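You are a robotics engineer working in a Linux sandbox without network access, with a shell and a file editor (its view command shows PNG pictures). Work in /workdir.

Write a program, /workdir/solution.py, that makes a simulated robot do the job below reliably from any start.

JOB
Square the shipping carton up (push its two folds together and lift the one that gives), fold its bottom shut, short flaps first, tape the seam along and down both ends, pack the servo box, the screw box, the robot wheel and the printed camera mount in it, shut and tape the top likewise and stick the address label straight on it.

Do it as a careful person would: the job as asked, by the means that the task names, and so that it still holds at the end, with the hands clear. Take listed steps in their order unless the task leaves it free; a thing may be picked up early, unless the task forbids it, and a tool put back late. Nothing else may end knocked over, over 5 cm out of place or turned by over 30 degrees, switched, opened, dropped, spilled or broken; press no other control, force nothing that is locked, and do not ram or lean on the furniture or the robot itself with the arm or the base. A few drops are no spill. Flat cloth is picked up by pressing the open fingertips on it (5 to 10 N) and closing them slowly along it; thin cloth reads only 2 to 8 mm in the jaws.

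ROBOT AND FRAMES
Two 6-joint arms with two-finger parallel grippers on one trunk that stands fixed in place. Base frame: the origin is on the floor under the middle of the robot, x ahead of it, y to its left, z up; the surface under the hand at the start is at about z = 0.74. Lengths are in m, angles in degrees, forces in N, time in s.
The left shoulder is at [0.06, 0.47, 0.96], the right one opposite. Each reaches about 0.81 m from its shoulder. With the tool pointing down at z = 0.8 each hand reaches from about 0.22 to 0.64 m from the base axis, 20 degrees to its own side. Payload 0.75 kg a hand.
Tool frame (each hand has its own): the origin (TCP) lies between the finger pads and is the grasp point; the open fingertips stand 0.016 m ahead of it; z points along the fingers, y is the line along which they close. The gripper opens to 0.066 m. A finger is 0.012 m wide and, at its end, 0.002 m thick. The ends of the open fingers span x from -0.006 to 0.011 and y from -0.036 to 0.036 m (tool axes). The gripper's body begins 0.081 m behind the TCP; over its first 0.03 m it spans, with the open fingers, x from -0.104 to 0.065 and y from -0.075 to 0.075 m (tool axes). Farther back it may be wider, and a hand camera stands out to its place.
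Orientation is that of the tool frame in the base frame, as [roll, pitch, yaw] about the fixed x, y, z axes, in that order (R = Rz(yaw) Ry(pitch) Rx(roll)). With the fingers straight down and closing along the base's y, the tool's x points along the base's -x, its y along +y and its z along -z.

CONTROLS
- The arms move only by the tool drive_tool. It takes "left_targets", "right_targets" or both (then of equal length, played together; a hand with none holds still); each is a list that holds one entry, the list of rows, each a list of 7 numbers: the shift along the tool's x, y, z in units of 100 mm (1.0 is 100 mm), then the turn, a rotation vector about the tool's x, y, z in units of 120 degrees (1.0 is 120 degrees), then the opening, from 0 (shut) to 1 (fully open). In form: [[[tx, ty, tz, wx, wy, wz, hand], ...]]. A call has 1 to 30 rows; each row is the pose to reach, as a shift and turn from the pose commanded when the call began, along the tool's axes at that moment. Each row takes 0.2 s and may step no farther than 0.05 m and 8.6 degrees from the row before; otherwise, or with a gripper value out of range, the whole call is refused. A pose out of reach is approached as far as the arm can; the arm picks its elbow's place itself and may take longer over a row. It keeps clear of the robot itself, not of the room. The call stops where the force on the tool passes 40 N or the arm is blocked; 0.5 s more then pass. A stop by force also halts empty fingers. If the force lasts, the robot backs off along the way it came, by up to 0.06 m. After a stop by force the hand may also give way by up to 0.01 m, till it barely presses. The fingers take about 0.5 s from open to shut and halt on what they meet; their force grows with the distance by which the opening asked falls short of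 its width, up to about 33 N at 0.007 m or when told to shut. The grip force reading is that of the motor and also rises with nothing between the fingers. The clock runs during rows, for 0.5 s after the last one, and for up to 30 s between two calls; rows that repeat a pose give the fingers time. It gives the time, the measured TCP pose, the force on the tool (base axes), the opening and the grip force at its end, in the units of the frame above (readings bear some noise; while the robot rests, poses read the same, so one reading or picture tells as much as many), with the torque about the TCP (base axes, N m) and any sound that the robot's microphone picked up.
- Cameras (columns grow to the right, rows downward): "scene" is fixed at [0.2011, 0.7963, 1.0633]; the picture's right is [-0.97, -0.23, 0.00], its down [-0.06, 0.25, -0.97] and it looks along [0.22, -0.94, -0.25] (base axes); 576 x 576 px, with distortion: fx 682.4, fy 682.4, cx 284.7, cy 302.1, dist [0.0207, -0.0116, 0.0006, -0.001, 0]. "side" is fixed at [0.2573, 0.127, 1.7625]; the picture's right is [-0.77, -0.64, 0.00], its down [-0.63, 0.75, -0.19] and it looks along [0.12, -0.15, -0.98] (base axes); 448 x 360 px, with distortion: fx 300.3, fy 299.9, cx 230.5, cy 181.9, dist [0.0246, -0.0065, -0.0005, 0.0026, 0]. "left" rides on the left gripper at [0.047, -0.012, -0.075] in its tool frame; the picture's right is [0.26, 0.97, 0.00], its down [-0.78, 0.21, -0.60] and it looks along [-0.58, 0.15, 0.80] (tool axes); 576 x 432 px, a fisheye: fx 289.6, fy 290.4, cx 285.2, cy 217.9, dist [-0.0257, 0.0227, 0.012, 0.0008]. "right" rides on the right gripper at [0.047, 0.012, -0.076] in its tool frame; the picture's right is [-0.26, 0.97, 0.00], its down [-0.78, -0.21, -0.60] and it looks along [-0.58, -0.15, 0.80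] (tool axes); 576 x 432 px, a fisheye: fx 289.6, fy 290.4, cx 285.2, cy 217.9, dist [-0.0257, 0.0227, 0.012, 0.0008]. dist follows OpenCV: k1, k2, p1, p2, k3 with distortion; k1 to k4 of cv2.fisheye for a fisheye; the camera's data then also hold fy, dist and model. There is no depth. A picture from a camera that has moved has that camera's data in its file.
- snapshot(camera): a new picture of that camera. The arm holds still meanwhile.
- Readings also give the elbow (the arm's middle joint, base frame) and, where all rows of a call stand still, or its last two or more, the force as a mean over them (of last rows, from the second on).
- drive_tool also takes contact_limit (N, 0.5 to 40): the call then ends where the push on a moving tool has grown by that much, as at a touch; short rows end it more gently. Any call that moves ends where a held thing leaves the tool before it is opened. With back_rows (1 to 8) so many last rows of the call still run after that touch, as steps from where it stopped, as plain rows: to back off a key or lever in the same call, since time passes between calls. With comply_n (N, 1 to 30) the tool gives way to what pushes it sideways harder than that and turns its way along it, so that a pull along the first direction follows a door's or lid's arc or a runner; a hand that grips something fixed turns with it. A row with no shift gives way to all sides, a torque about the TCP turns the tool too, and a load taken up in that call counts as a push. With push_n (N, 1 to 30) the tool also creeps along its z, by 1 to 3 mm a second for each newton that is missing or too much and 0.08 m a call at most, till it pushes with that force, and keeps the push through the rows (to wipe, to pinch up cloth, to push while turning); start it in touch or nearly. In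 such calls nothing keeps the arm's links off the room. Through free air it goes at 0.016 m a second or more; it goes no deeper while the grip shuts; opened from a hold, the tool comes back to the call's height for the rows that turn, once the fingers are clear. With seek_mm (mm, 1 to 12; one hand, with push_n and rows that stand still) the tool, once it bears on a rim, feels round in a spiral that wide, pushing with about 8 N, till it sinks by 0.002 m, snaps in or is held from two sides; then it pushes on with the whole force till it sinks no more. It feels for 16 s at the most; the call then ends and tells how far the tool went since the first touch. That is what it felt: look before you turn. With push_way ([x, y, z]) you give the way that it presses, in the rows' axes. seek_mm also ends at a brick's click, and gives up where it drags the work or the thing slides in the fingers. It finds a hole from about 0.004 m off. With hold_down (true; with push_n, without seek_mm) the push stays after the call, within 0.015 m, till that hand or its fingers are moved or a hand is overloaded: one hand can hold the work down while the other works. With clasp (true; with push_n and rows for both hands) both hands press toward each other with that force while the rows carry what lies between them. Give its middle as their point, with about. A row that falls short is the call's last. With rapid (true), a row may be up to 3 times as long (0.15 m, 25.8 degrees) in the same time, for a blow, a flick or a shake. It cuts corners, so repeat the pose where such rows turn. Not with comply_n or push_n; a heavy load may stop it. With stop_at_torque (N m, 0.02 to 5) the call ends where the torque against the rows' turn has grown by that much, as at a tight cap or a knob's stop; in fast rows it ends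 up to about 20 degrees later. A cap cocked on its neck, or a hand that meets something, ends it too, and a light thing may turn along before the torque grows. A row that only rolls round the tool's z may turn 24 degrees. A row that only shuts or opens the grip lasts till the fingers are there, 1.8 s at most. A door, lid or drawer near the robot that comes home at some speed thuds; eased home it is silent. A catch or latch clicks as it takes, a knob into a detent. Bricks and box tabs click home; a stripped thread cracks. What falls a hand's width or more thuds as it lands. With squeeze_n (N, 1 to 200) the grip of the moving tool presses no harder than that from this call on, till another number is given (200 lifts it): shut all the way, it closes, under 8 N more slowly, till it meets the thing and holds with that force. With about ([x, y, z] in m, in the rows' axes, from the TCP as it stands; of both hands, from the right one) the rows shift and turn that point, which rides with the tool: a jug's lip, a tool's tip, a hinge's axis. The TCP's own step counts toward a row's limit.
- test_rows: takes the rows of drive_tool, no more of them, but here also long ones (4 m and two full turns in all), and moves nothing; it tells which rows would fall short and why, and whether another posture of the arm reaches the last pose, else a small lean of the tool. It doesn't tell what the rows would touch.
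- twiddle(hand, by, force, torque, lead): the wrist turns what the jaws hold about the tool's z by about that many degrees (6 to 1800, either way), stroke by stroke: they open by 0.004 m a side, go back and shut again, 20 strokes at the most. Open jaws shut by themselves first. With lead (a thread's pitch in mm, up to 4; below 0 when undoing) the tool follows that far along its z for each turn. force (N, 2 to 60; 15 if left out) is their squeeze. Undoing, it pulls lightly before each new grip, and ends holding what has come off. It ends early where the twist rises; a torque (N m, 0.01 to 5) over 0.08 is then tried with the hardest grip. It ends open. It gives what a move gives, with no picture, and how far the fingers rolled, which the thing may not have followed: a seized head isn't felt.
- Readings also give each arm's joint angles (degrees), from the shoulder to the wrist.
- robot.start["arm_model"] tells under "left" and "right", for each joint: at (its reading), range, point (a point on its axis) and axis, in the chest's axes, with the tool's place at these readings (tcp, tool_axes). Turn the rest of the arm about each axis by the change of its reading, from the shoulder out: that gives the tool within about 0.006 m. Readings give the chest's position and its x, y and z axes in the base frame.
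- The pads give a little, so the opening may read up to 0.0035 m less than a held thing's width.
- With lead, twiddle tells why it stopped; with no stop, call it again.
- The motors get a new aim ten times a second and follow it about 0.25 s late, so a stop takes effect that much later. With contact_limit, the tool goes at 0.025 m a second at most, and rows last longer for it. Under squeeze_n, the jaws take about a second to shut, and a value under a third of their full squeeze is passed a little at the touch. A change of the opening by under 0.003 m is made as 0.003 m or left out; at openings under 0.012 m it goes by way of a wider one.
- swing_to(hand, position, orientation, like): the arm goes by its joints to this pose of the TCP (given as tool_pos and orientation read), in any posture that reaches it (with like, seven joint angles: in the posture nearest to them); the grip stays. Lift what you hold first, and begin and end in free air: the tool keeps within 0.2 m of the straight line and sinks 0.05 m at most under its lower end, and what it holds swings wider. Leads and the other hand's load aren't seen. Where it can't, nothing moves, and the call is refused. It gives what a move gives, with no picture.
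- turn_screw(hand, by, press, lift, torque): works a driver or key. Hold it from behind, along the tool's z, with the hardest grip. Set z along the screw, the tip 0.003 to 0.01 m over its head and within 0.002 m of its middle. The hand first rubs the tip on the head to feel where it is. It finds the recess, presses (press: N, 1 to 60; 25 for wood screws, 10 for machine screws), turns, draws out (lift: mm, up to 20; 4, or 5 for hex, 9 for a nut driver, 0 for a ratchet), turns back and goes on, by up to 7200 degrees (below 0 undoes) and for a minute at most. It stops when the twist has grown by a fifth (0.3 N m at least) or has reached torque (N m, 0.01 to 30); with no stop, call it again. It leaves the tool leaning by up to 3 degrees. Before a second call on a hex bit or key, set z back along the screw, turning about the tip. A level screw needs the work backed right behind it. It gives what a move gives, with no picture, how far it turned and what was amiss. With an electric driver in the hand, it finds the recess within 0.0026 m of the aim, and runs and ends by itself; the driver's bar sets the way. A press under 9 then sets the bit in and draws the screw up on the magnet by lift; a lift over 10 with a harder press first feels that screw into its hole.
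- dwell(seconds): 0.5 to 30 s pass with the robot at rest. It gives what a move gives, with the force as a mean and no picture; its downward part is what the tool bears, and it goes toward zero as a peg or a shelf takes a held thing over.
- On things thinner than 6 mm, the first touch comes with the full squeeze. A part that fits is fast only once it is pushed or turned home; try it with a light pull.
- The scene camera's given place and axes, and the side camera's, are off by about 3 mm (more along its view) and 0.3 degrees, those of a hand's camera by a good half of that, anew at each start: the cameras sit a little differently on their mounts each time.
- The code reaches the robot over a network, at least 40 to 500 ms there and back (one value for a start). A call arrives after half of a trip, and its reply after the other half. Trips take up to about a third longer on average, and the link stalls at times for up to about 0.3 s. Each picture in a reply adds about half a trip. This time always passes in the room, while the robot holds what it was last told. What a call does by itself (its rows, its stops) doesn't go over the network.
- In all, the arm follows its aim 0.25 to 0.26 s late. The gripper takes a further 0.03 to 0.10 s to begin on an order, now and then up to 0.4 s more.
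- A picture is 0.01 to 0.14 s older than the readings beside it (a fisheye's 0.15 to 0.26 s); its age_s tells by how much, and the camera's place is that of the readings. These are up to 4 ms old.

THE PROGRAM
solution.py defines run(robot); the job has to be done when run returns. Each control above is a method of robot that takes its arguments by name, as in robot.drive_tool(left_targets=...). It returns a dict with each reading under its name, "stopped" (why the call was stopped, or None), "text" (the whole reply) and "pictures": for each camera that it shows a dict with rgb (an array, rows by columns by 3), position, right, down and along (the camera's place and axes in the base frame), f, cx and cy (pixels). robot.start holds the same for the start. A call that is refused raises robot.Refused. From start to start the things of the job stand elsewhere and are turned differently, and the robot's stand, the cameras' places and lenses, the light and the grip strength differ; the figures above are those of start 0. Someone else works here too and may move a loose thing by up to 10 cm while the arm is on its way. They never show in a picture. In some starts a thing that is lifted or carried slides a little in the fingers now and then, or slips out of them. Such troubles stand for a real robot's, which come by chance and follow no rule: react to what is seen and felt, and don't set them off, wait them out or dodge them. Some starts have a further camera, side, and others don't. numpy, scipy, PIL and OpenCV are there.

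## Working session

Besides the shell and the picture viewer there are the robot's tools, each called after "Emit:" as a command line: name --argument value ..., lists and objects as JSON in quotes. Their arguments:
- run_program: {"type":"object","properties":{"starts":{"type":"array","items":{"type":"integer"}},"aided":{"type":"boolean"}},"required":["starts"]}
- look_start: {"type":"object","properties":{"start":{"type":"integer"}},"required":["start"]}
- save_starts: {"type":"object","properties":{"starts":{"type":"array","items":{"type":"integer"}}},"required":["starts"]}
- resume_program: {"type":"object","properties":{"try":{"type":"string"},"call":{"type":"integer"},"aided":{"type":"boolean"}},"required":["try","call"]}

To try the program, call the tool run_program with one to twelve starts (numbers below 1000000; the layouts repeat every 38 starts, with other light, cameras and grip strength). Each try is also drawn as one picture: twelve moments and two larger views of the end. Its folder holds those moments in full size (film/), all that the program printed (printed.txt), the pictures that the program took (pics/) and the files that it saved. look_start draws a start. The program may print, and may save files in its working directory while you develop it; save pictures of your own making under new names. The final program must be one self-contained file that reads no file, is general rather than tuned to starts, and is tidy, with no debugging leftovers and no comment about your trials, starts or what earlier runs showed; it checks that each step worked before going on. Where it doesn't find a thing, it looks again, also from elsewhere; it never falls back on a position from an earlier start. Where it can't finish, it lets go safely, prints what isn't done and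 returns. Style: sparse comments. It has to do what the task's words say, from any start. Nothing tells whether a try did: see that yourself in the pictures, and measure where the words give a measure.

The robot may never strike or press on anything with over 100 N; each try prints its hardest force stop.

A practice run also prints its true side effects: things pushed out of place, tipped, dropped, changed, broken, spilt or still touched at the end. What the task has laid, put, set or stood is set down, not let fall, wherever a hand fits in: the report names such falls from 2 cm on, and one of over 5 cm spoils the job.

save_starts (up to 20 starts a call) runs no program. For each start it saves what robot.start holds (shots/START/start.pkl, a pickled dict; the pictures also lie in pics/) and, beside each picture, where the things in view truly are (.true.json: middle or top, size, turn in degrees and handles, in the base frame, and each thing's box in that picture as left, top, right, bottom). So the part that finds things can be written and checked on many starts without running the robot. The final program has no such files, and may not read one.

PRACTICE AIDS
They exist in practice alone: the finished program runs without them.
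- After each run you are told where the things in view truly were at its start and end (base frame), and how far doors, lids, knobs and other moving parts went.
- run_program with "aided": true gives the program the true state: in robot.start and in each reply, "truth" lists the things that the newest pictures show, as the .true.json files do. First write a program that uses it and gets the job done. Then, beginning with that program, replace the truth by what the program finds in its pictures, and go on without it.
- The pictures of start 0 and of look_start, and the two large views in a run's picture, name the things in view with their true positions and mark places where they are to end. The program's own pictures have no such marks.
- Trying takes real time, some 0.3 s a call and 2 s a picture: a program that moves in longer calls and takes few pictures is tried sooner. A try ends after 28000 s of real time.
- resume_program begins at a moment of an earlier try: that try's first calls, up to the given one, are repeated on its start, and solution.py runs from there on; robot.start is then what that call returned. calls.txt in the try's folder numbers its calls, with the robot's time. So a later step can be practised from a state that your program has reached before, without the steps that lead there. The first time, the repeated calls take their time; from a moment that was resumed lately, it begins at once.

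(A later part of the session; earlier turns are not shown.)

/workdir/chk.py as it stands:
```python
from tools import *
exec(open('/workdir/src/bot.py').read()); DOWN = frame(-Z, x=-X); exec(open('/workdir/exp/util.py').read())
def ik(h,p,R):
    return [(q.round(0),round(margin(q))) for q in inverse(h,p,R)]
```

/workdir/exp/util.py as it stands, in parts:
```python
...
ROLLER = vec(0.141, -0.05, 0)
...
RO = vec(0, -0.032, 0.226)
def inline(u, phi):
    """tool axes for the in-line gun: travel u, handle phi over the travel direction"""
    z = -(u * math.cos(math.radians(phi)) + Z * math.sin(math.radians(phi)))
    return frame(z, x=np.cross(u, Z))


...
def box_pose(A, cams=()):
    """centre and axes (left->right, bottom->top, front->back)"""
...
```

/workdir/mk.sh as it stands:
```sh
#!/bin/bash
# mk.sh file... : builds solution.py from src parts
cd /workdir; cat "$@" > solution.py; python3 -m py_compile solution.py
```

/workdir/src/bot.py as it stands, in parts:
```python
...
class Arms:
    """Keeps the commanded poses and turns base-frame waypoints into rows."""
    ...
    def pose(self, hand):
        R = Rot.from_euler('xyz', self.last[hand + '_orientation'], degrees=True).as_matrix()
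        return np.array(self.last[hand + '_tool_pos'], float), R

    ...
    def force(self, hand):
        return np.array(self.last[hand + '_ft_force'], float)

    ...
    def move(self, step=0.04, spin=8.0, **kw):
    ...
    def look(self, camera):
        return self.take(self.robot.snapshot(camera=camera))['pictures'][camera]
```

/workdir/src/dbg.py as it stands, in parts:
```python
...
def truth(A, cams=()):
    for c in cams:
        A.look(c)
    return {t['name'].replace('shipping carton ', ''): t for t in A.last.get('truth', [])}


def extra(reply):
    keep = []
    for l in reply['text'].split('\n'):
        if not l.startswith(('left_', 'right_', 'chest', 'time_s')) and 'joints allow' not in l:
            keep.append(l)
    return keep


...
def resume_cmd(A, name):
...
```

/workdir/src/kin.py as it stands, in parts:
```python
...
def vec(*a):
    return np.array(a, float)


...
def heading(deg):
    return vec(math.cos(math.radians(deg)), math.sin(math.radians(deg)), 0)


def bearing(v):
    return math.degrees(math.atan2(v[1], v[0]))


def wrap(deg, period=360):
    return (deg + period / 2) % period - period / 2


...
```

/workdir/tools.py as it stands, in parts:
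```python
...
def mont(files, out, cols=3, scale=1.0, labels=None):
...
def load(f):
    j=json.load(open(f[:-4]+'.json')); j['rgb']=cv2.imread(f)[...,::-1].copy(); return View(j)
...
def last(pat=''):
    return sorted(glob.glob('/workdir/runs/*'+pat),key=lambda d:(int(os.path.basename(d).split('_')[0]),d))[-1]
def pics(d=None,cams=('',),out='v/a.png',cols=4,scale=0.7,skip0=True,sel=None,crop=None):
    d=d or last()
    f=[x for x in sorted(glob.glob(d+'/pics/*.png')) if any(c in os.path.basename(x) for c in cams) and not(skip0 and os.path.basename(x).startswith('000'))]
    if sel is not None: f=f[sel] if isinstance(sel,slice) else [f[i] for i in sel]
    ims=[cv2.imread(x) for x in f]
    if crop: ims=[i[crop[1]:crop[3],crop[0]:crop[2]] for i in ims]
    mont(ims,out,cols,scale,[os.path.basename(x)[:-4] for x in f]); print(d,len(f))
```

View /workdir/v/a.png

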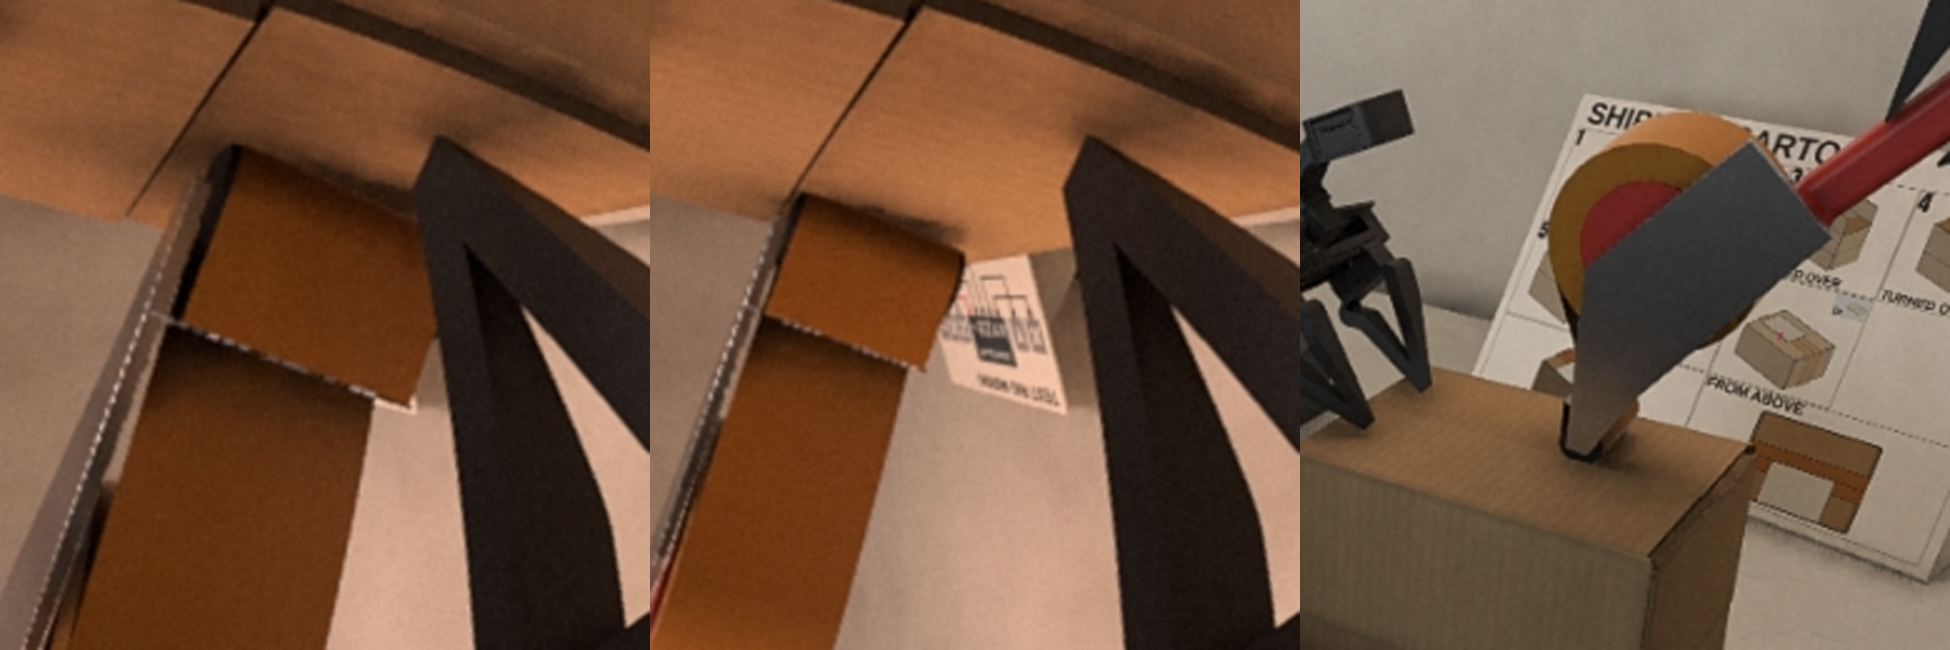

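View /workdir/runs/034_start1/film.png

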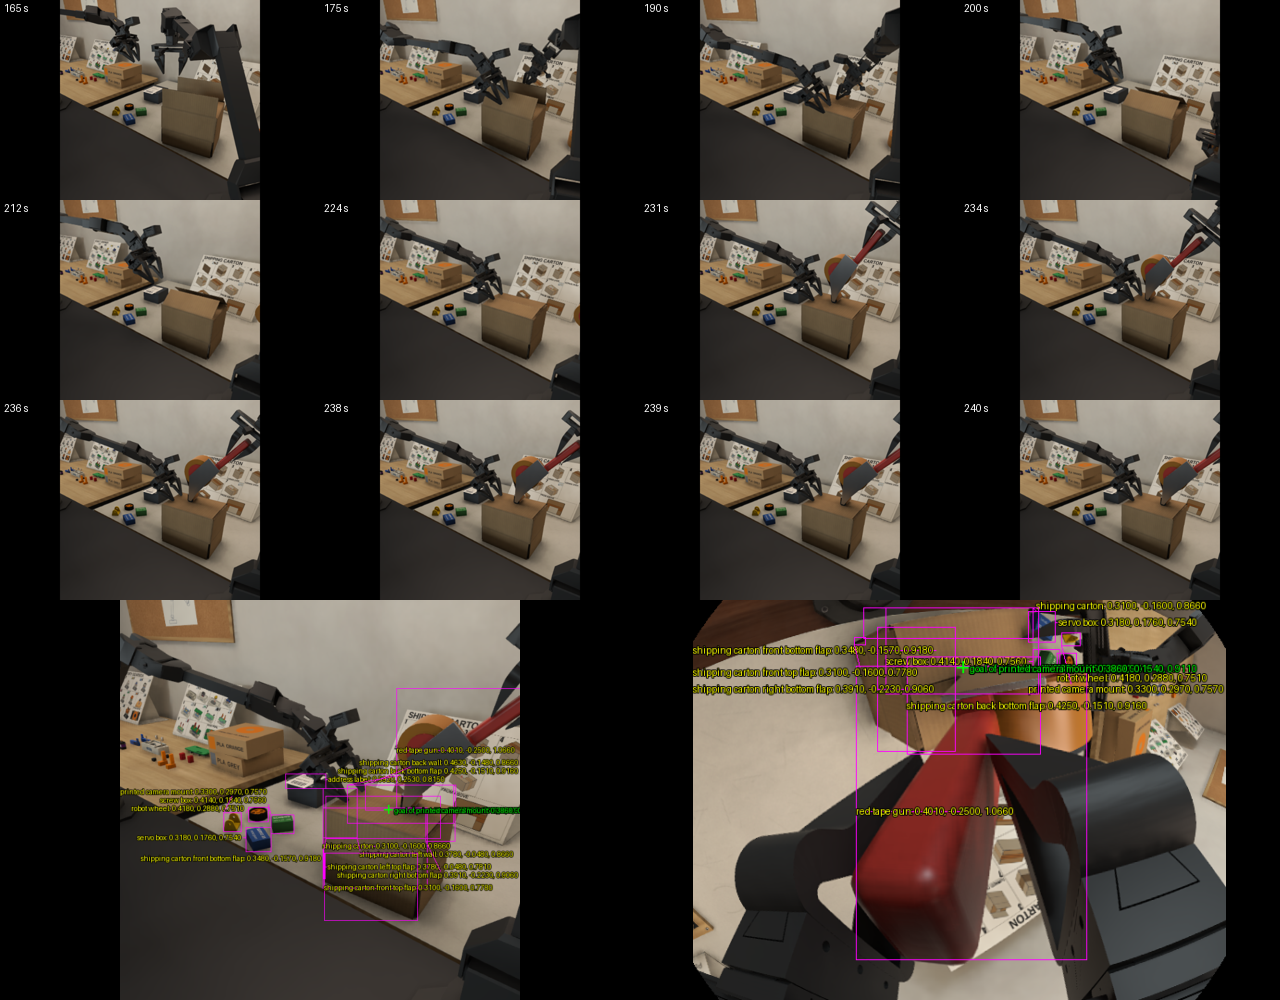

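```bash
cd /workdir; ls shots/1 shots/1/pics; python - <<'E'
import json,glob
for f in glob.glob('shots/1/pics/*true.json')+glob.glob('shots/0/pics/*true.json'):
    j=json.load(open(f))
    for t in (j if isinstance(j,list) else j.get('things',j)):
        if 'gun' in str(t): print(f,t)
for l in open('runs/034_start1/cmds.jsonl'):
    j=json.loads(l)
print([t for t in j['read']['truth'] if 'gun' in t['name']]); print([t['name'] for t in j['read']['truth']])
E
```

```text
shots/1:
pics
start.pkl

shots/1/pics:
000_left.json
000_left.png
000_left.true.json
000_right.json
000_right.png
000_right.true.json
000_scene.json
000_scene.png
000_scene.true.json
000_side.json
000_side.png
000_side.true.json
[{'name': 'red tape gun', 'centre': [0.401, -0.25, 1.066], 'size': [0.307, 0.125, 0.058], 'yaw': 86.0, 'tilt': 82, 'foot_top_z': [0.91, 1.222], 'handles': [[0.399, -0.328, 1.121]]}]
['shipping carton', 'servo box', 'shipping carton inside', 'screw box', 'robot wheel', 'printed camera mount', 'address label', 'shipping carton left bottom flap', 'shipping carton left wall', 'shipping carton back bottom flap', 'shipping carton front bottom flap', 'red tape gun', 'shipping carton back wall', 'shipping carton left top flap', 'shipping carton right bottom flap', 'shipping carton front top flap']
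```

```bash
cd /workdir; python - <<'E'
import json,glob,pickle
j=json.load(open('shots/1/pics/000_side.true.json')); print(str(j)[:300])
for k in (0,1,2):
  j=json.load(open('shots/%d/pics/000_scene.true.json'%k))
  for t in j:
    if 'tape' in str(t): print(t)
for l in open('runs/033_start1/cmds.jsonl'):
    j=json.loads(l)
    g=[t for t in j['read'].get('truth',[]) if 'gun' in t['name']]
    if g and 197<j['t']<201: print(j['t'],g)
E
```

```text
{'time_s': 0.0, 'things': [{'name': 'shipping carton', 'centre': [0.392, -0.043, 0.742], 'size': [0.21, 0.101, 0.004], 'yaw': -77.0, 'tilt': 0, 'foot_top_z': [0.74, 0.743]}, {'name': 'servo box', 'centre': [0.318, 0.176, 0.754], 'size': [0.068, 0.046, 0.028], 'yaw': -115.0, 'tilt': 0, 'foot_top_z': 
197.2 [{'name': 'red tape gun', 'centre': [0.498, -0.405, 0.769], 'size': [0.307, 0.125, 0.058], 'yaw': -5.0, 'tilt': 0, 'foot_top_z': [0.74, 0.798], 'handles': [[0.403, -0.415, 0.769]]}]
198.8 [{'name': 'red tape gun', 'centre': [0.498, -0.405, 0.769], 'size': [0.307, 0.125, 0.058], 'yaw': -5.0, 'tilt': 0, 'foot_top_z': [0.74, 0.798], 'handles': [[0.403, -0.415, 0.769]]}]
200.3 [{'name': 'red tape gun', 'centre': [0.498, -0.405, 0.769], 'size': [0.307, 0.125, 0.058], 'yaw': -5.0, 'tilt': 0, 'foot_top_z': [0.74, 0.798], 'handles': [[0.403, -0.415, 0.769]]}]
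```

```bash
cd /workdir; cat >> exp/util.py <<'EOF'


def gun_true(A):
    g = truth(A).get('red tape gun')
    c, h = np.array(g['centre']), np.array(g['handles'][0])
    G0 = A.pose('right')[1] @ np.column_stack([Z, Y, -X])
    def res(r):
        G = Rot.from_rotvec(r).as_matrix() @ G0
        return np.r_[(c + G @ vec(-0.094, -0.018, 0) - h) / 0.0005, wrap(bearing(G[:, 0]) - g['yaw'], 180) * math.hypot(*G[:2, 0]) / 0.4,
                     (math.degrees(math.acos(abs(G[2, 2]))) - g['tilt']) / 0.4, r / 0.15]
    s = min((least_squares(res, r0) for r0 in (vec(0, 0, 0), 0.1 * G0[:, 0], -0.1 * G0[:, 0])), key=lambda s: s.cost)
    G = Rot.from_rotvec(s.x).as_matrix() @ G0
    return c + G @ ROLLER, G


def gun_axes(u, phi):
    return inline(u, phi) @ np.column_stack([Z, Y, -X])


def gun_report(A, tag, top, u):
    ro, G = gun_true(A); B = np.column_stack([u, np.cross(Z, u), Z]); g = B.T @ G
    T = truth(A)
    print(tag, 't=%.0f ro' % A.last['time_s'], ((ro - top) @ B * 1000).round(0), 'phi %.0f lean %.1f skew %.1f' % (math.degrees(math.atan2(-g[2, 0], -g[0, 0])), math.degrees(math.asin(g[2, 2])), math.degrees(math.asin(g[0, 2]))),
          'lag', ((A.cmd['right'][0] - A.pose('right')[0]) @ B * 1000).round(0), 'F', (A.force('right') @ B).round(0), T['shipping carton']['centre'],
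          ' '.join('%s=%.0f' % (''.join(w[0] for w in k.split()), t['now']) for k, t in sorted(T.items()) if 'now' in t and abs(t['now']) > 1.5 and 'wall' not in k), [e for e in extra(A.last) if 'stops so far' not in e] or '')


def gun_servo(A, goal, Gd, step=0.02):
    ro, G = gun_true(A)
    D = Gd @ G.T
    p, R, _ = A.cmd['right']
    return A.move(right=[(goal + D @ (p - ro), D @ R)], step=step)
EOF
cat > exp/e18.py <<'EOF'


def run(robot):
    A = Arms(robot)
    resume_cmd(A, '033_start1')
    c, R = box_pose(A, ['side']); u = heading(bearing(R[:, 0])); w = np.cross(Z, u); top = vec(c[0], c[1], 0.919)
    def at(s, hh, phi=55):
        R = inline(u, phi)
        return (top + s * u + (hh + 0.012) * Z - R @ RO, R)
    A.move(right=[(A.cmd['right'][0] + 0.08 * Z,)])
    A.move(right=[at(0.1, 0.08), at(0.0, 0.06)], step=0.03); A.look('left'); gun_report(A, 'over', top, u)
    for hh in (0.04, 0.03, 0.025):
        gun_servo(A, top + hh * Z, gun_axes(u, 55)); gun_report(A, 'servo', top, u)
    A.look('left')
    for k in range(5):
        ro, G = gun_true(A)
        A.move(right=[(A.cmd['right'][0] - 0.01 * Z - w * ((ro - top) @ w) + 0.004 * u,)], step=0.01); gun_report(A, 'down', top, u)
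    A.look('left'); A.look('scene')
    for s in range(3):
        A.move(right=[(A.cmd['right'][0] + 0.03 * u,)], step=0.01); gun_report(A, 'on', top, u)
    A.look('left'); A.look('scene')
EOF
./mk.sh src/kin.py src/bot.py src/cam.py src/dbg.py exp/util.py exp/e18.py
```

```text
(no output)
```

Emit:
resume_program --try "033_start1" --call 178 --aided true

```text
start 1: the program ran to its end; ended at 241 s after 20 calls; force stops 0; side effects: order back bottom is still touched; order front bottom is still touched; tape gun is still touched; picture: runs/035_start1/film.png
truly, at the start (base frame, m): shipping carton middle [0.392, -0.043, 0.742], turned -77.0 degrees; servo box middle [0.318, 0.176, 0.754], turned -115.0 degrees; shipping carton inside top [0.349, -0.053, 0.818], turned -77.0 degrees; screw box middle [0.414, 0.184, 0.756], turned -37.0 degrees; robot wheel middle [0.418, 0.288, 0.751], turned 68.0 degrees; printed camera mount middle [0.33, 0.297, 0.757], turned 37.0 degrees; address label middle [0.592, 0.253, 0.815], turned -87.0 degrees; shipping carton left bottom flap middle [0.303, -0.032, 0.748], turned to 0.0 degrees (shut 90.0, open 0.0); shipping carton front bottom flap middle [0.305, -0.062, 0.742], turned to 0.0 degrees (shut 90.0, open 0.0); shipping carton left wall middle [0.385, -0.013, 0.748], turned to 2.0 degrees (shut 90.0, open 0.0); shipping carton back bottom flap middle [0.339, -0.208, 0.751], turned to 0.0 degrees (shut 90.0, open 0.0); shipping carton back wall middle [0.425, -0.189, 0.751], turned to 178.0 degrees (shut 90.0, open 0.0); shipping carton right bottom flap middle [0.349, -0.237, 0.744], turned to -0.0 degrees (shut 90.0, open 0.0); shipping carton left top flap middle [0.468, 0.005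, 0.748], turned to 0.0 degrees (shut 90.0, open 0.0); shipping carton front top flap middle [0.479, -0.023, 0.742], turned to 0.0 degrees (shut 90.0, open 0.0); shipping carton back top flap middle [0.512, -0.169, 0.751], turned to 0.0 degrees (shut 90.0, open 0.0)
truly, at the end (base frame, m): shipping carton middle [0.308, -0.16, 0.866], turned -86.0 degrees; servo box middle [0.318, 0.176, 0.754], turned -115.0 degrees; shipping carton inside top [0.384, -0.154, 0.911], turned -86.0 degrees; screw box middle [0.414, 0.184, 0.756], turned -37.0 degrees; robot wheel middle [0.418, 0.288, 0.751], turned 68.0 degrees; printed camera mount middle [0.33, 0.297, 0.757], turned 37.0 degrees; address label middle [0.592, 0.253, 0.815], turned -87.0 degrees; shipping carton left bottom flap middle [0.379, -0.086, 0.912], turned to 91.1 degrees (shut 90.0, open 0.0); shipping carton left wall middle [0.376, -0.048, 0.866], turned to 90.1 degrees (shut 90.0, open 0.0); shipping carton back bottom flap middle [0.423, -0.151, 0.917], turned to 90.4 degrees (shut 90.0, open 0.0); shipping carton front bottom flap middle [0.346, -0.157, 0.917], turned to 90.4 degrees (shut 90.0, open 0.0); red tape gun middle [0.389, -0.286, 1.066], turned 96.0 degrees; shipping carton back wall middle [0.461, -0.148, 0.866], turned to 89.9 degrees (shut 90.0, open 0.0); shipping carton left top flap middle [0.376, -0.048, 0.782], turned to 0.0 degrees (shut 90.0, open 0.0); shipping carton right bottom flap middle [0.39, -0.223, 0.913], turned to 91.0 degrees (shut 90.0, open 0.0); shipping carton front top flap middle [0.309, -0.16, 0.778], turned to 1.4 degrees (shut 90.0, open 0.0)
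truly, parts that move: shipping carton left bottom flap turns from 90 (shut) to 0 (open) degrees: 0 at the start, 0 to 91.1 on the way, 91.1 at the end; shipping carton front bottom flap turns from 90 (shut) to 0 (open) degrees: 0 at the start, 0 to 90.4 on the way, 90.4 at the end; shipping carton left wall turns from 90 (shut) to 0 (open) degrees: 2 at the start, 2 to 90.1 on the way, 90.1 at the end; shipping carton back bottom flap turns from 90 (shut) to 0 (open) degrees: 0 at the start, 0 to 90.4 on the way, 90.4 at the end; shipping carton back wall turns from 90 (shut) to 0 (open) degrees: 178 at the start, 89.9 to 178 on the way, 89.9 at the end; shipping carton right bottom flap turns from 90 (shut) to 0 (open) degrees: -0 at the start, -0 to 91 on the way, 91 at the end; shipping carton left top flap turns from 90 (shut) to 0 (open) degrees: 0 at the start, 0 to 0 on the way, 0 at the end; shipping carton front top flap turns from 90 (shut) to 0 (open) degrees: 0 at the start, 0 to 1.4 on the way, 1.4 at the end
over t=228 ro [10. 27. 34.] phi 59 lean 4.0 skew 0.9 lag [-2. -4. 12.] F [0. 7. 2.] [0.308, -0.16, 0.866] bbf=90 fbf=89 lbf=91 rbf=90 ['taken']
servo t=229 ro [ 5.  7. 34.] phi 56 lean -0.0 skew 0.7 lag [-3. -9. 17.] F [-2. 11.  0.] [0.308, -0.16, 0.866] bbf=90 fbf=89 lbf=91 rbf=90 
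servo t=230 ro [ 2. -3. 30.] phi 55 lean -0.0 skew -1.1 lag [-3. -7. 16.] F [-2. 12.  2.] [0.308, -0.16, 0.866] bbf=90 fbf=89 lbf=91 rbf=90 
servo t=231 ro [-1. -1. 26.] phi 55 lean -0.0 skew -0.2 lag [-3. -7. 16.] F [-1. 13.  2.] [0.308, -0.16, 0.866] bbf=90 fbf=89 lbf=91 rbf=90 
down t=232 ro [ 2. -3. 15.] phi 55 lean -0.0 skew -1.0 lag [-2. -6. 16.] F [-3. 13.  1.] [0.308, -0.16, 0.866] bbf=90 fbf=89 lbf=91 rbf=90 
down t=233 ro [ 1. -2. 12.] phi 54 lean -0.0 skew -0.8 lag [ 0. -4. 11.] F [-1. 10.  4.] [0.308, -0.16, 0.866] bbf=90 fbf=90 lbf=91 rbf=90 ['heard: rip']
down t=234 ro [-1. -1. 11.] phi 53 lean -0.0 skew -0.3 lag [ 2. -2.  4.] F [-0.  8.  9.] [0.308, -0.16, 0.866] bbf=90 fbf=90 lbf=91 rbf=91 
down t=235 ro [-6. -0. 12.] phi 50 lean 0.1 skew -0.1 lag [ 2. -1. -0.] F [ 1.  7. 10.] [0.308, -0.16, 0.866] bbf=90 fbf=90 lbf=91 rbf=91 
down t=236 ro [-15.   0.  12.] phi 46 lean 0.0 skew 0.1 lag [ 1. -2. -0.] F [ 1.  6. 11.] [0.308, -0.16, 0.866] bbf=90 fbf=90 lbf=91 rbf=91 
on t=238 ro [ 8. -2. 11.] phi 45 lean 0.0 skew -0.6 lag [ 7. -2.  1.] F [-2.  8.  7.] [0.308, -0.16, 0.866] bbf=90 fbf=90 lbf=91 rbf=91 ['heard: rip']
on t=239 ro [39. -4. 11.] phi 45 lean 0.1 skew -1.2 lag [ 5. -1.  2.] F [-1.  5.  6.] [0.308, -0.16, 0.866] bbf=90 fbf=90 lbf=91 rbf=91 ['heard: rip']
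on t=241 ro [69. -7. 11.] phi 45 lean 0.1 skew -1.2 lag [6. 2. 2.] F [-3. -6. -1.] [0.308, -0.16, 0.866] bbf=90 fbf=90 lbf=91 rbf=91 ['heard: rip']
```

```bash
cd /workdir; python -c "
from chk import *
pics(None,['scene','left','right'],out='v/a.png',cols=3,scale=1.0)
"
```

```text
/workdir/runs/035_start1 6
```

View /workdir/v/a.png

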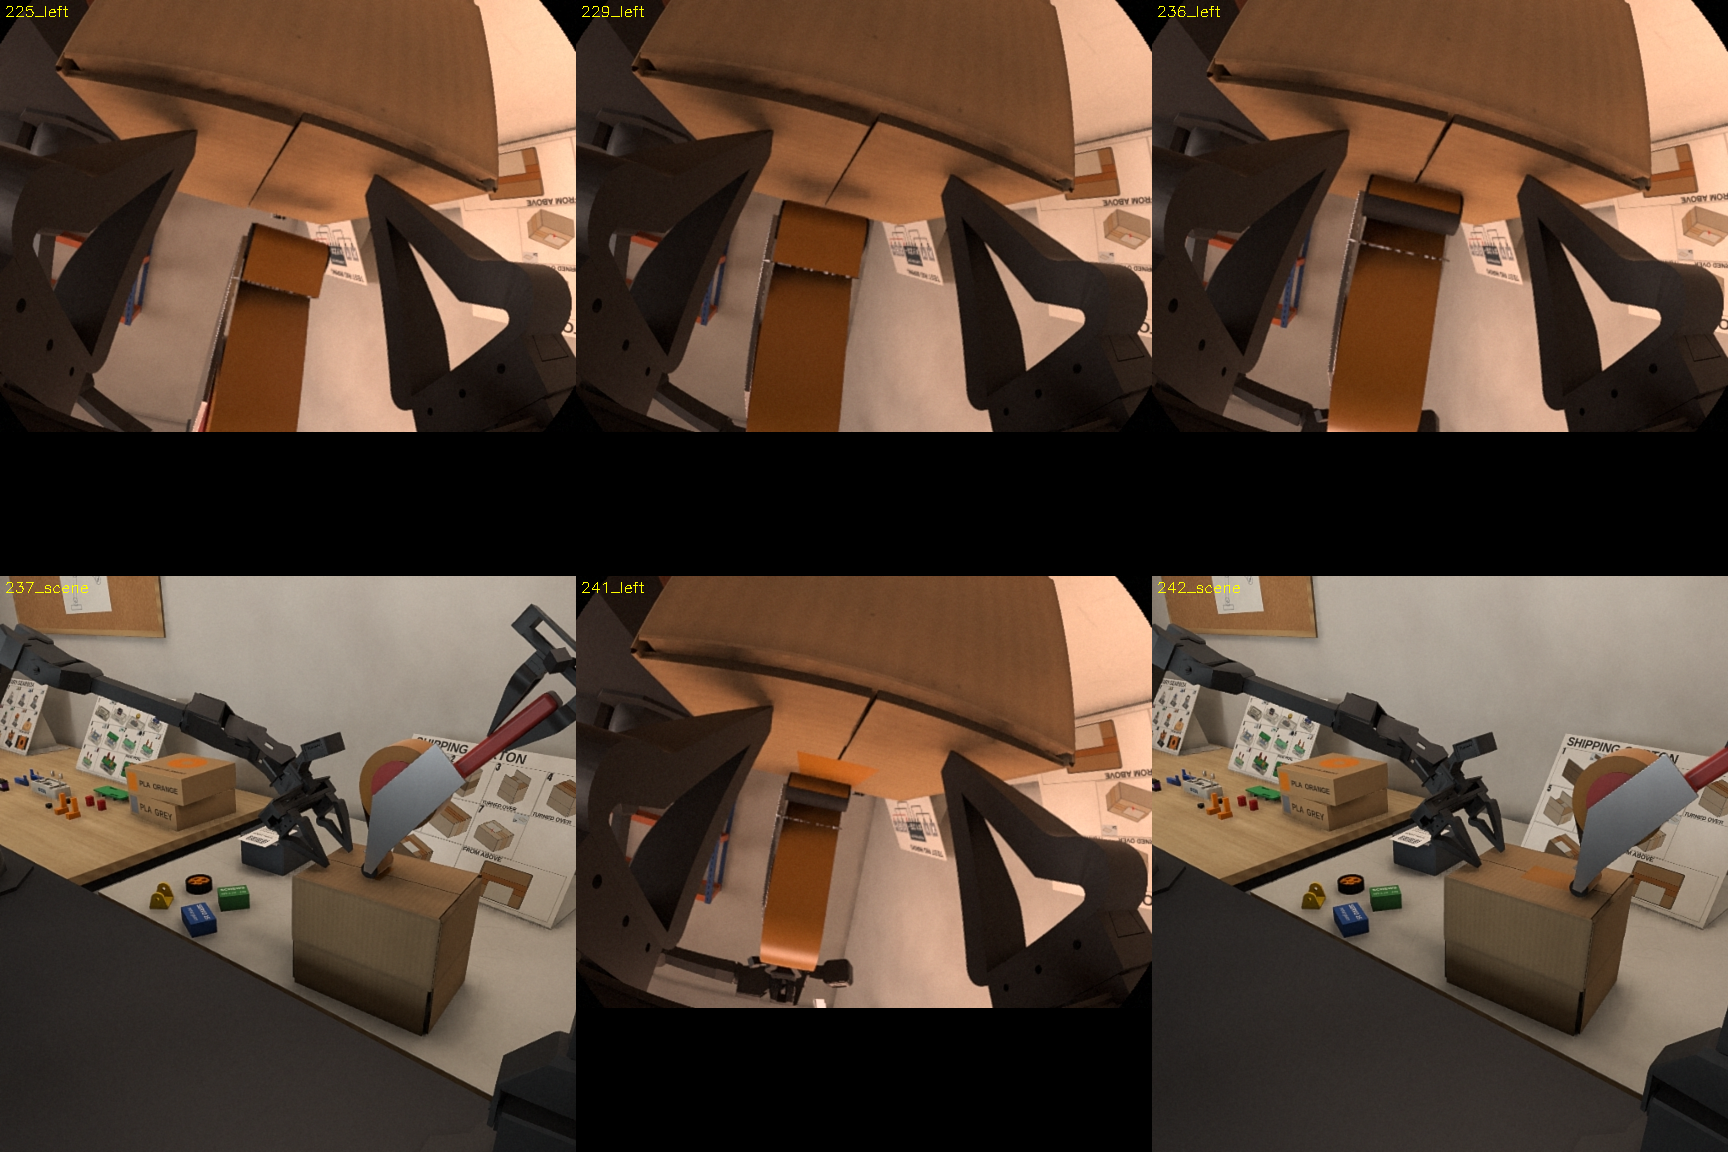

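```bash
cd /workdir
tail -3 runs/035_start1/calls.txt; cat > exp/e19.py <<'EOF'


def run(robot):
    A = Arms(robot)
    resume_cmd(A, '035_start1')
    c, R = box_pose(A, ['side']); u = heading(bearing(R[:, 0])); w = np.cross(Z, u); top = vec(c[0], c[1], 0.919)
    def to(s, hh, phi, step=0.01):
        gun_servo(A, top + s * u + hh * Z, gun_axes(u, phi), step); gun_report(A, 'to %d %d %d' % (s * 1000, hh * 1000, phi), top, u)
    to(0.085, 0.012, 38)
    to(0.1, 0.012, 30)
    to(0.115, 0.012, 28)
    to(0.122, 0.004, 28)
    A.look('scene')
    to(0.122, -0.01, 28)
    to(0.12, -0.025, 28)
    to(0.118, -0.04, 28)
    to(0.118, -0.055, 28)
    A.look('scene'); A.look('right')
    for phi in (36, 44, 52, 60, 68):
        to(0.12 + max(0, phi - 47) * 0.0004, -0.055, phi)
    A.look('scene')
    to(0.15, -0.055, 68)
    to(0.19, -0.04, 68)
    A.look('scene'); A.look('side')
EOF
./mk.sh src/kin.py src/bot.py src/cam.py src/dbg.py exp/util.py exp/e19.py
```

```text
196 240.7 s drive_tool
197 240.8 s snapshot
198 240.9 s snapshot
```

Emit:
resume_program --try "035_start1" --call 196 --aided true

```text
start 1: the program ran to its end; ended at 262 s after 22 calls; force stops 0; side effects: order back bottom is still touched; order front bottom is still touched; tape gun is still touched; picture: runs/036_start1/film.png
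truly, at the start (base frame, m): shipping carton middle [0.392, -0.043, 0.742], turned -77.0 degrees; servo box middle [0.318, 0.176, 0.754], turned -115.0 degrees; shipping carton inside top [0.349, -0.053, 0.818], turned -77.0 degrees; screw box middle [0.414, 0.184, 0.756], turned -37.0 degrees; robot wheel middle [0.418, 0.288, 0.751], turned 68.0 degrees; printed camera mount middle [0.33, 0.297, 0.757], turned 37.0 degrees; address label middle [0.592, 0.253, 0.815], turned -87.0 degrees; shipping carton left bottom flap middle [0.303, -0.032, 0.748], turned to 0.0 degrees (shut 90.0, open 0.0); shipping carton front bottom flap middle [0.305, -0.062, 0.742], turned to 0.0 degrees (shut 90.0, open 0.0); shipping carton left wall middle [0.385, -0.013, 0.748], turned to 2.0 degrees (shut 90.0, open 0.0); shipping carton back bottom flap middle [0.339, -0.208, 0.751], turned to 0.0 degrees (shut 90.0, open 0.0); shipping carton back wall middle [0.425, -0.189, 0.751], turned to 178.0 degrees (shut 90.0, open 0.0); shipping carton right bottom flap middle [0.349, -0.237, 0.744], turned to -0.0 degrees (shut 90.0, open 0.0); shipping carton left top flap middle [0.468, 0.005, 0.748], turned to 0.0 degrees (shut 90.0, open 0.0); shipping carton front top flap middle [0.479, -0.023, 0.742], turned to 0.0 degrees (shut 90.0, open 0.0); shipping carton back top flap middle [0.512, -0.169, 0.751], turned to 0.0 degrees (shut 90.0, open 0.0)
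truly, at the end (base frame, m): shipping carton middle [0.304, -0.155, 0.866], turned -88.0 degrees; servo box middle [0.318, 0.176, 0.754], turned -115.0 degrees; shipping carton inside top [0.38, -0.152, 0.911], turned -88.0 degrees; screw box middle [0.414, 0.184, 0.756], turned -37.0 degrees; robot wheel middle [0.418, 0.288, 0.751], turned 68.0 degrees; printed camera mount middle [0.33, 0.297, 0.757], turned 37.0 degrees; address label middle [0.592, 0.253, 0.815], turned -87.0 degrees; shipping carton left bottom flap middle [0.378, -0.083, 0.912], turned to 91.1 degrees (shut 90.0, open 0.0); shipping carton left wall middle [0.376, -0.045, 0.866], turned to 90.1 degrees (shut 90.0, open 0.0); shipping carton back bottom flap middle [0.419, -0.15, 0.917], turned to 90.4 degrees (shut 90.0, open 0.0); shipping carton front bottom flap middle [0.342, -0.153, 0.917], turned to 90.3 degrees (shut 90.0, open 0.0); red tape gun middle [0.397, -0.347, 1.03], turned 96.0 degrees; shipping carton back wall middle [0.457, -0.148, 0.866], turned to 89.9 degrees (shut 90.0, open 0.0); shipping carton right bottom flap middle [0.383, -0.22, 0.913], turned to 91.1 degrees (shut 90.0, open 0.0); shipping carton left top flap middle [0.376, -0.045, 0.782], turned to 0.0 degrees (shut 90.0, open 0.0); shipping carton front top flap middle [0.305, -0.155, 0.778], turned to 1.3 degrees (shut 90.0, open 0.0)
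truly, parts that move: shipping carton left bottom flap turns from 90 (shut) to 0 (open) degrees: 0 at the start, 0 to 91.1 on the way, 91.1 at the end; shipping carton front bottom flap turns from 90 (shut) to 0 (open) degrees: 0 at the start, 0 to 90.4 on the way, 90.3 at the end; shipping carton left wall turns from 90 (shut) to 0 (open) degrees: 2 at the start, 2 to 90.1 on the way, 90.1 at the end; shipping carton back bottom flap turns from 90 (shut) to 0 (open) degrees: 0 at the start, 0 to 90.4 on the way, 90.4 at the end; shipping carton back wall turns from 90 (shut) to 0 (open) degrees: 178 at the start, 89.9 to 178 on the way, 89.9 at the end; shipping carton right bottom flap turns from 90 (shut) to 0 (open) degrees: -0 at the start, -0 to 91.1 on the way, 91.1 at the end; shipping carton left top flap turns from 90 (shut) to 0 (open) degrees: 0 at the start, 0 to 0 on the way, 0 at the end; shipping carton front top flap turns from 90 (shut) to 0 (open) degrees: 0 at the start, 0 to 1.3 on the way, 1.3 at the end
to 85 12 38 t=242 ro [89.  1. 10.] phi 39 lean 0.0 skew 0.4 lag [ 4.  1. -0.] F [-1. -0.  5.] [0.308, -0.16, 0.866] bbf=90 fbf=90 lbf=91 rbf=91 ['heard: rip']
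to 100 12 30 t=244 ro [100.   0.  13.] phi 29 lean -0.0 skew -0.3 lag [ 2. -1.  0.] F [1. 0. 3.] [0.308, -0.16, 0.866] bbf=90 fbf=90 lbf=91 rbf=91 ['heard: rip']
to 115 12 28 t=245 ro [154.  -4. -37.] phi 42 lean -0.0 skew -1.0 lag [-0.  1.  7.] F [-2. -4. -5.] [0.308, -0.16, 0.866] bbf=90 fbf=90 lbf=91 rbf=91 
to 122 4 28 t=246 ro [125.   2.   1.] phi 28 lean 0.0 skew 0.7 lag [-1. -0.  7.] F [ 1.  1. -1.] [0.308, -0.16, 0.866] bbf=90 fbf=90 lbf=91 rbf=91 
to 122 -10 28 t=248 ro [123.  -1.  -7.] phi 28 lean -0.0 skew -0.3 lag [-2.  0.  5.] F [ 1.  0. -1.] [0.308, -0.16, 0.866] bbf=90 fbf=90 lbf=91 rbf=91 
to 120 -25 28 t=249 ro [121.  -1. -23.] phi 27 lean -0.0 skew -0.0 lag [-5.  0.  5.] F [ 2.  0. -0.] [0.308, -0.16, 0.866] bbf=90 fbf=90 lbf=91 rbf=91 
to 118 -40 28 t=250 ro [122.   1. -42.] phi 29 lean -0.0 skew 0.4 lag [-7.  0.  5.] F [ 4.  0. -0.] [0.308, -0.16, 0.867] bbf=90 fbf=90 lbf=91 rbf=91 
to 118 -55 28 t=251 ro [120.  -1. -57.] phi 28 lean -0.0 skew 0.1 lag [-8.  1.  6.] F [5. 1. 0.] [0.305, -0.156, 0.867] bbf=90 fbf=90 lbf=91 rbf=91 
to 120 -55 36 t=253 ro [119.  -3. -63.] phi 35 lean -0.0 skew -0.6 lag [-10.   2.  16.] F [ 5.  2. -8.] [0.304, -0.155, 0.867] bbf=90 fbf=90 lbf=91 rbf=91 
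to 120 -55 44 t=254 ro [119.   2. -58.] phi 44 lean -0.0 skew -0.1 lag [-9.  1. 17.] F [ 4.  3. -7.] [0.304, -0.154, 0.867] bbf=90 fbf=90 lbf=91 rbf=91 
to 122 -55 52 t=256 ro [121.   1. -58.] phi 53 lean -0.0 skew -0.1 lag [-9.  0. 17.] F [ 3.  1. -6.] [0.304, -0.155, 0.866] bbf=90 fbf=90 lbf=91 rbf=91 ['heard: snap']
to 125 -55 60 t=257 ro [126.   5. -55.] phi 60 lean -0.0 skew 0.8 lag [-9. -3. 17.] F [ 3.  1. -6.] [0.304, -0.155, 0.866] bbf=90 fbf=90 lbf=91 rbf=91 
to 128 -55 68 t=259 ro [133.   4. -52.] phi 68 lean -0.0 skew 2.1 lag [-15.  -3.  14.] F [ 7.  2. -1.] [0.304, -0.155, 0.866] bbf=90 fbf=90 lbf=91 rbf=91 
to 150 -55 68 t=260 ro [135.  -4. -50.] phi 68 lean -0.1 skew 0.1 lag [-1. -1. 10.] F [ 0.  1. -4.] [0.304, -0.155, 0.866] bbf=90 fbf=90 lbf=91 rbf=91 
to 190 -40 68 t=262 ro [184.  -3. -38.] phi 67 lean -0.1 skew -0.9 lag [0. 1. 9.] F [-2. -8. -8.] [0.304, -0.155, 0.866] bbf=90 fbf=90 lbf=91 rbf=91
```

```bash
cd /workdir; python -c "
from chk import *
pics(None,['scene','left','right','side'],out='v/a.png',cols=4,scale=0.8)
"
```

```text
/workdir/runs/036_start1 7
```

View /workdir/v/a.png

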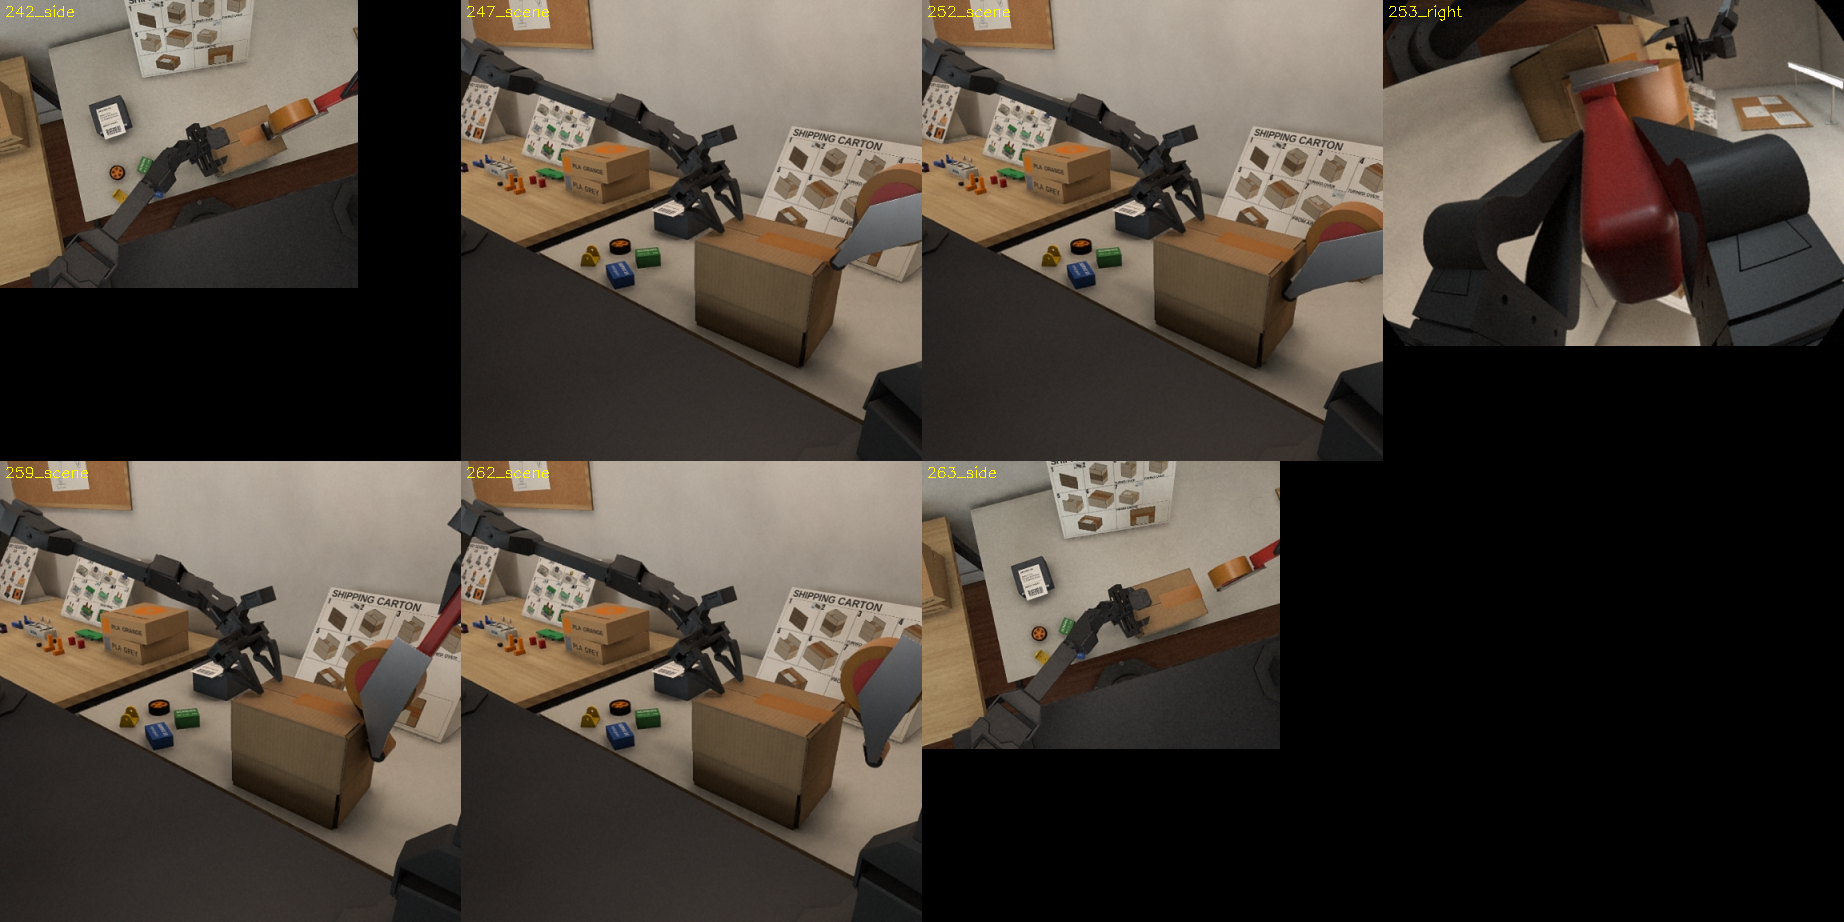

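```bash
cd /workdir; python -c "
from chk import *
d=last()
ims=[cv2.imread(d+'/pics/%s.png'%n)[250:450,330:530] for n in ('247_scene','252_scene','259_scene','262_scene')]
ims=[np.clip((i/255.)**0.6*255,0,255).astype(np.uint8) for i in ims]
mont(ims,'v/a.png',4,2.4)
"
```

```text
(no output)
```

View /workdir/v/a.png

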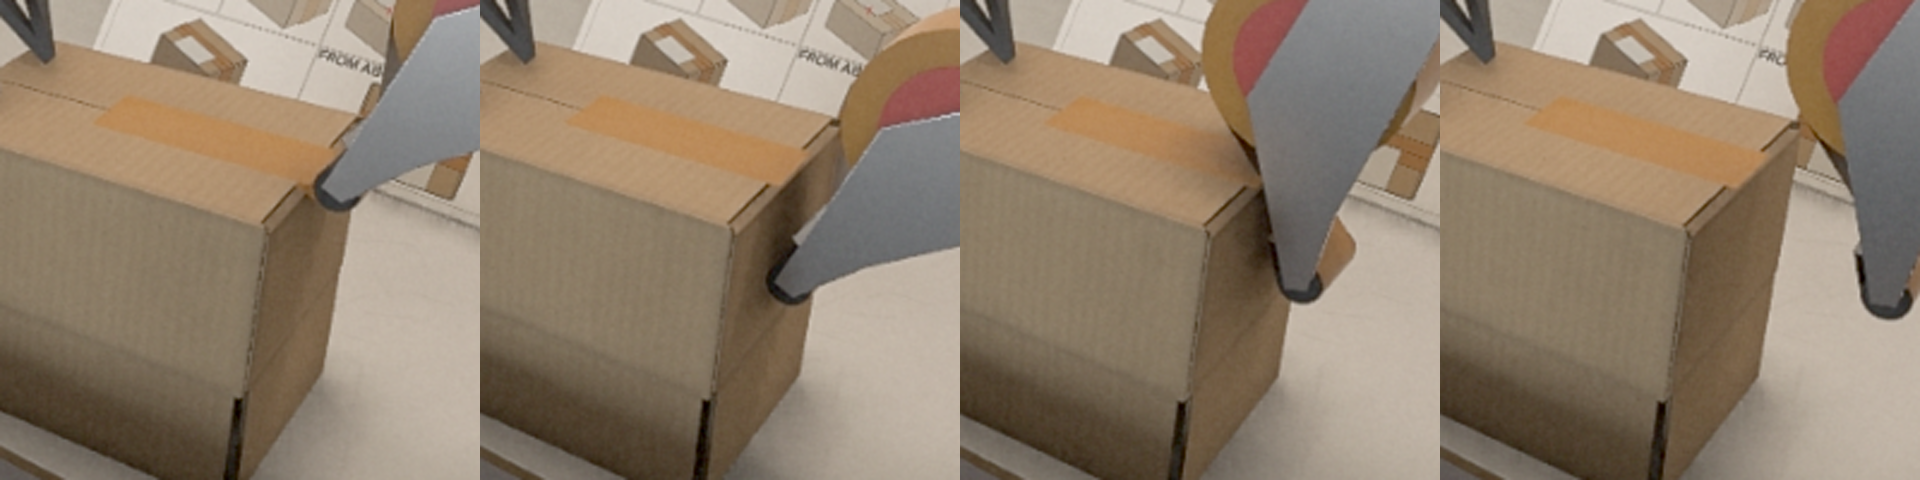

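```bash
cd /workdir
tail -3 runs/036_start1/calls.txt; cat > exp/e19.py <<'EOF'


def run(robot):
    A = Arms(robot)
    resume_cmd(A, '036_start1')
    c, R = box_pose(A, ['side']); u = heading(bearing(R[:, 0])); w = np.cross(Z, u); top = vec(c[0], c[1], 0.919)
    def to(s, hh, phi, step=0.01):
        gun_servo(A, top + s * u + hh * Z, gun_axes(u, phi), step); gun_report(A, 'to %d %d %d' % (s * 1000, hh * 1000, phi), top, u)
    for phi in (30, 15, 0):
        to(0.14, -0.012, phi, 0.03)
        to(0.128, -0.012, phi)
        to(0.12, -0.012, phi)
        to(0.117, -0.012, phi)
        to(0.118, -0.03, phi)
        A.look('scene')
    to(0.16, -0.03, 0)
    A.look('scene')
EOF
./mk.sh src/kin.py src/bot.py src/cam.py src/dbg.py exp/util.py exp/e19.py
```

```text
216 262.0 s drive_tool
217 262.2 s snapshot
218 262.3 s snapshot
```

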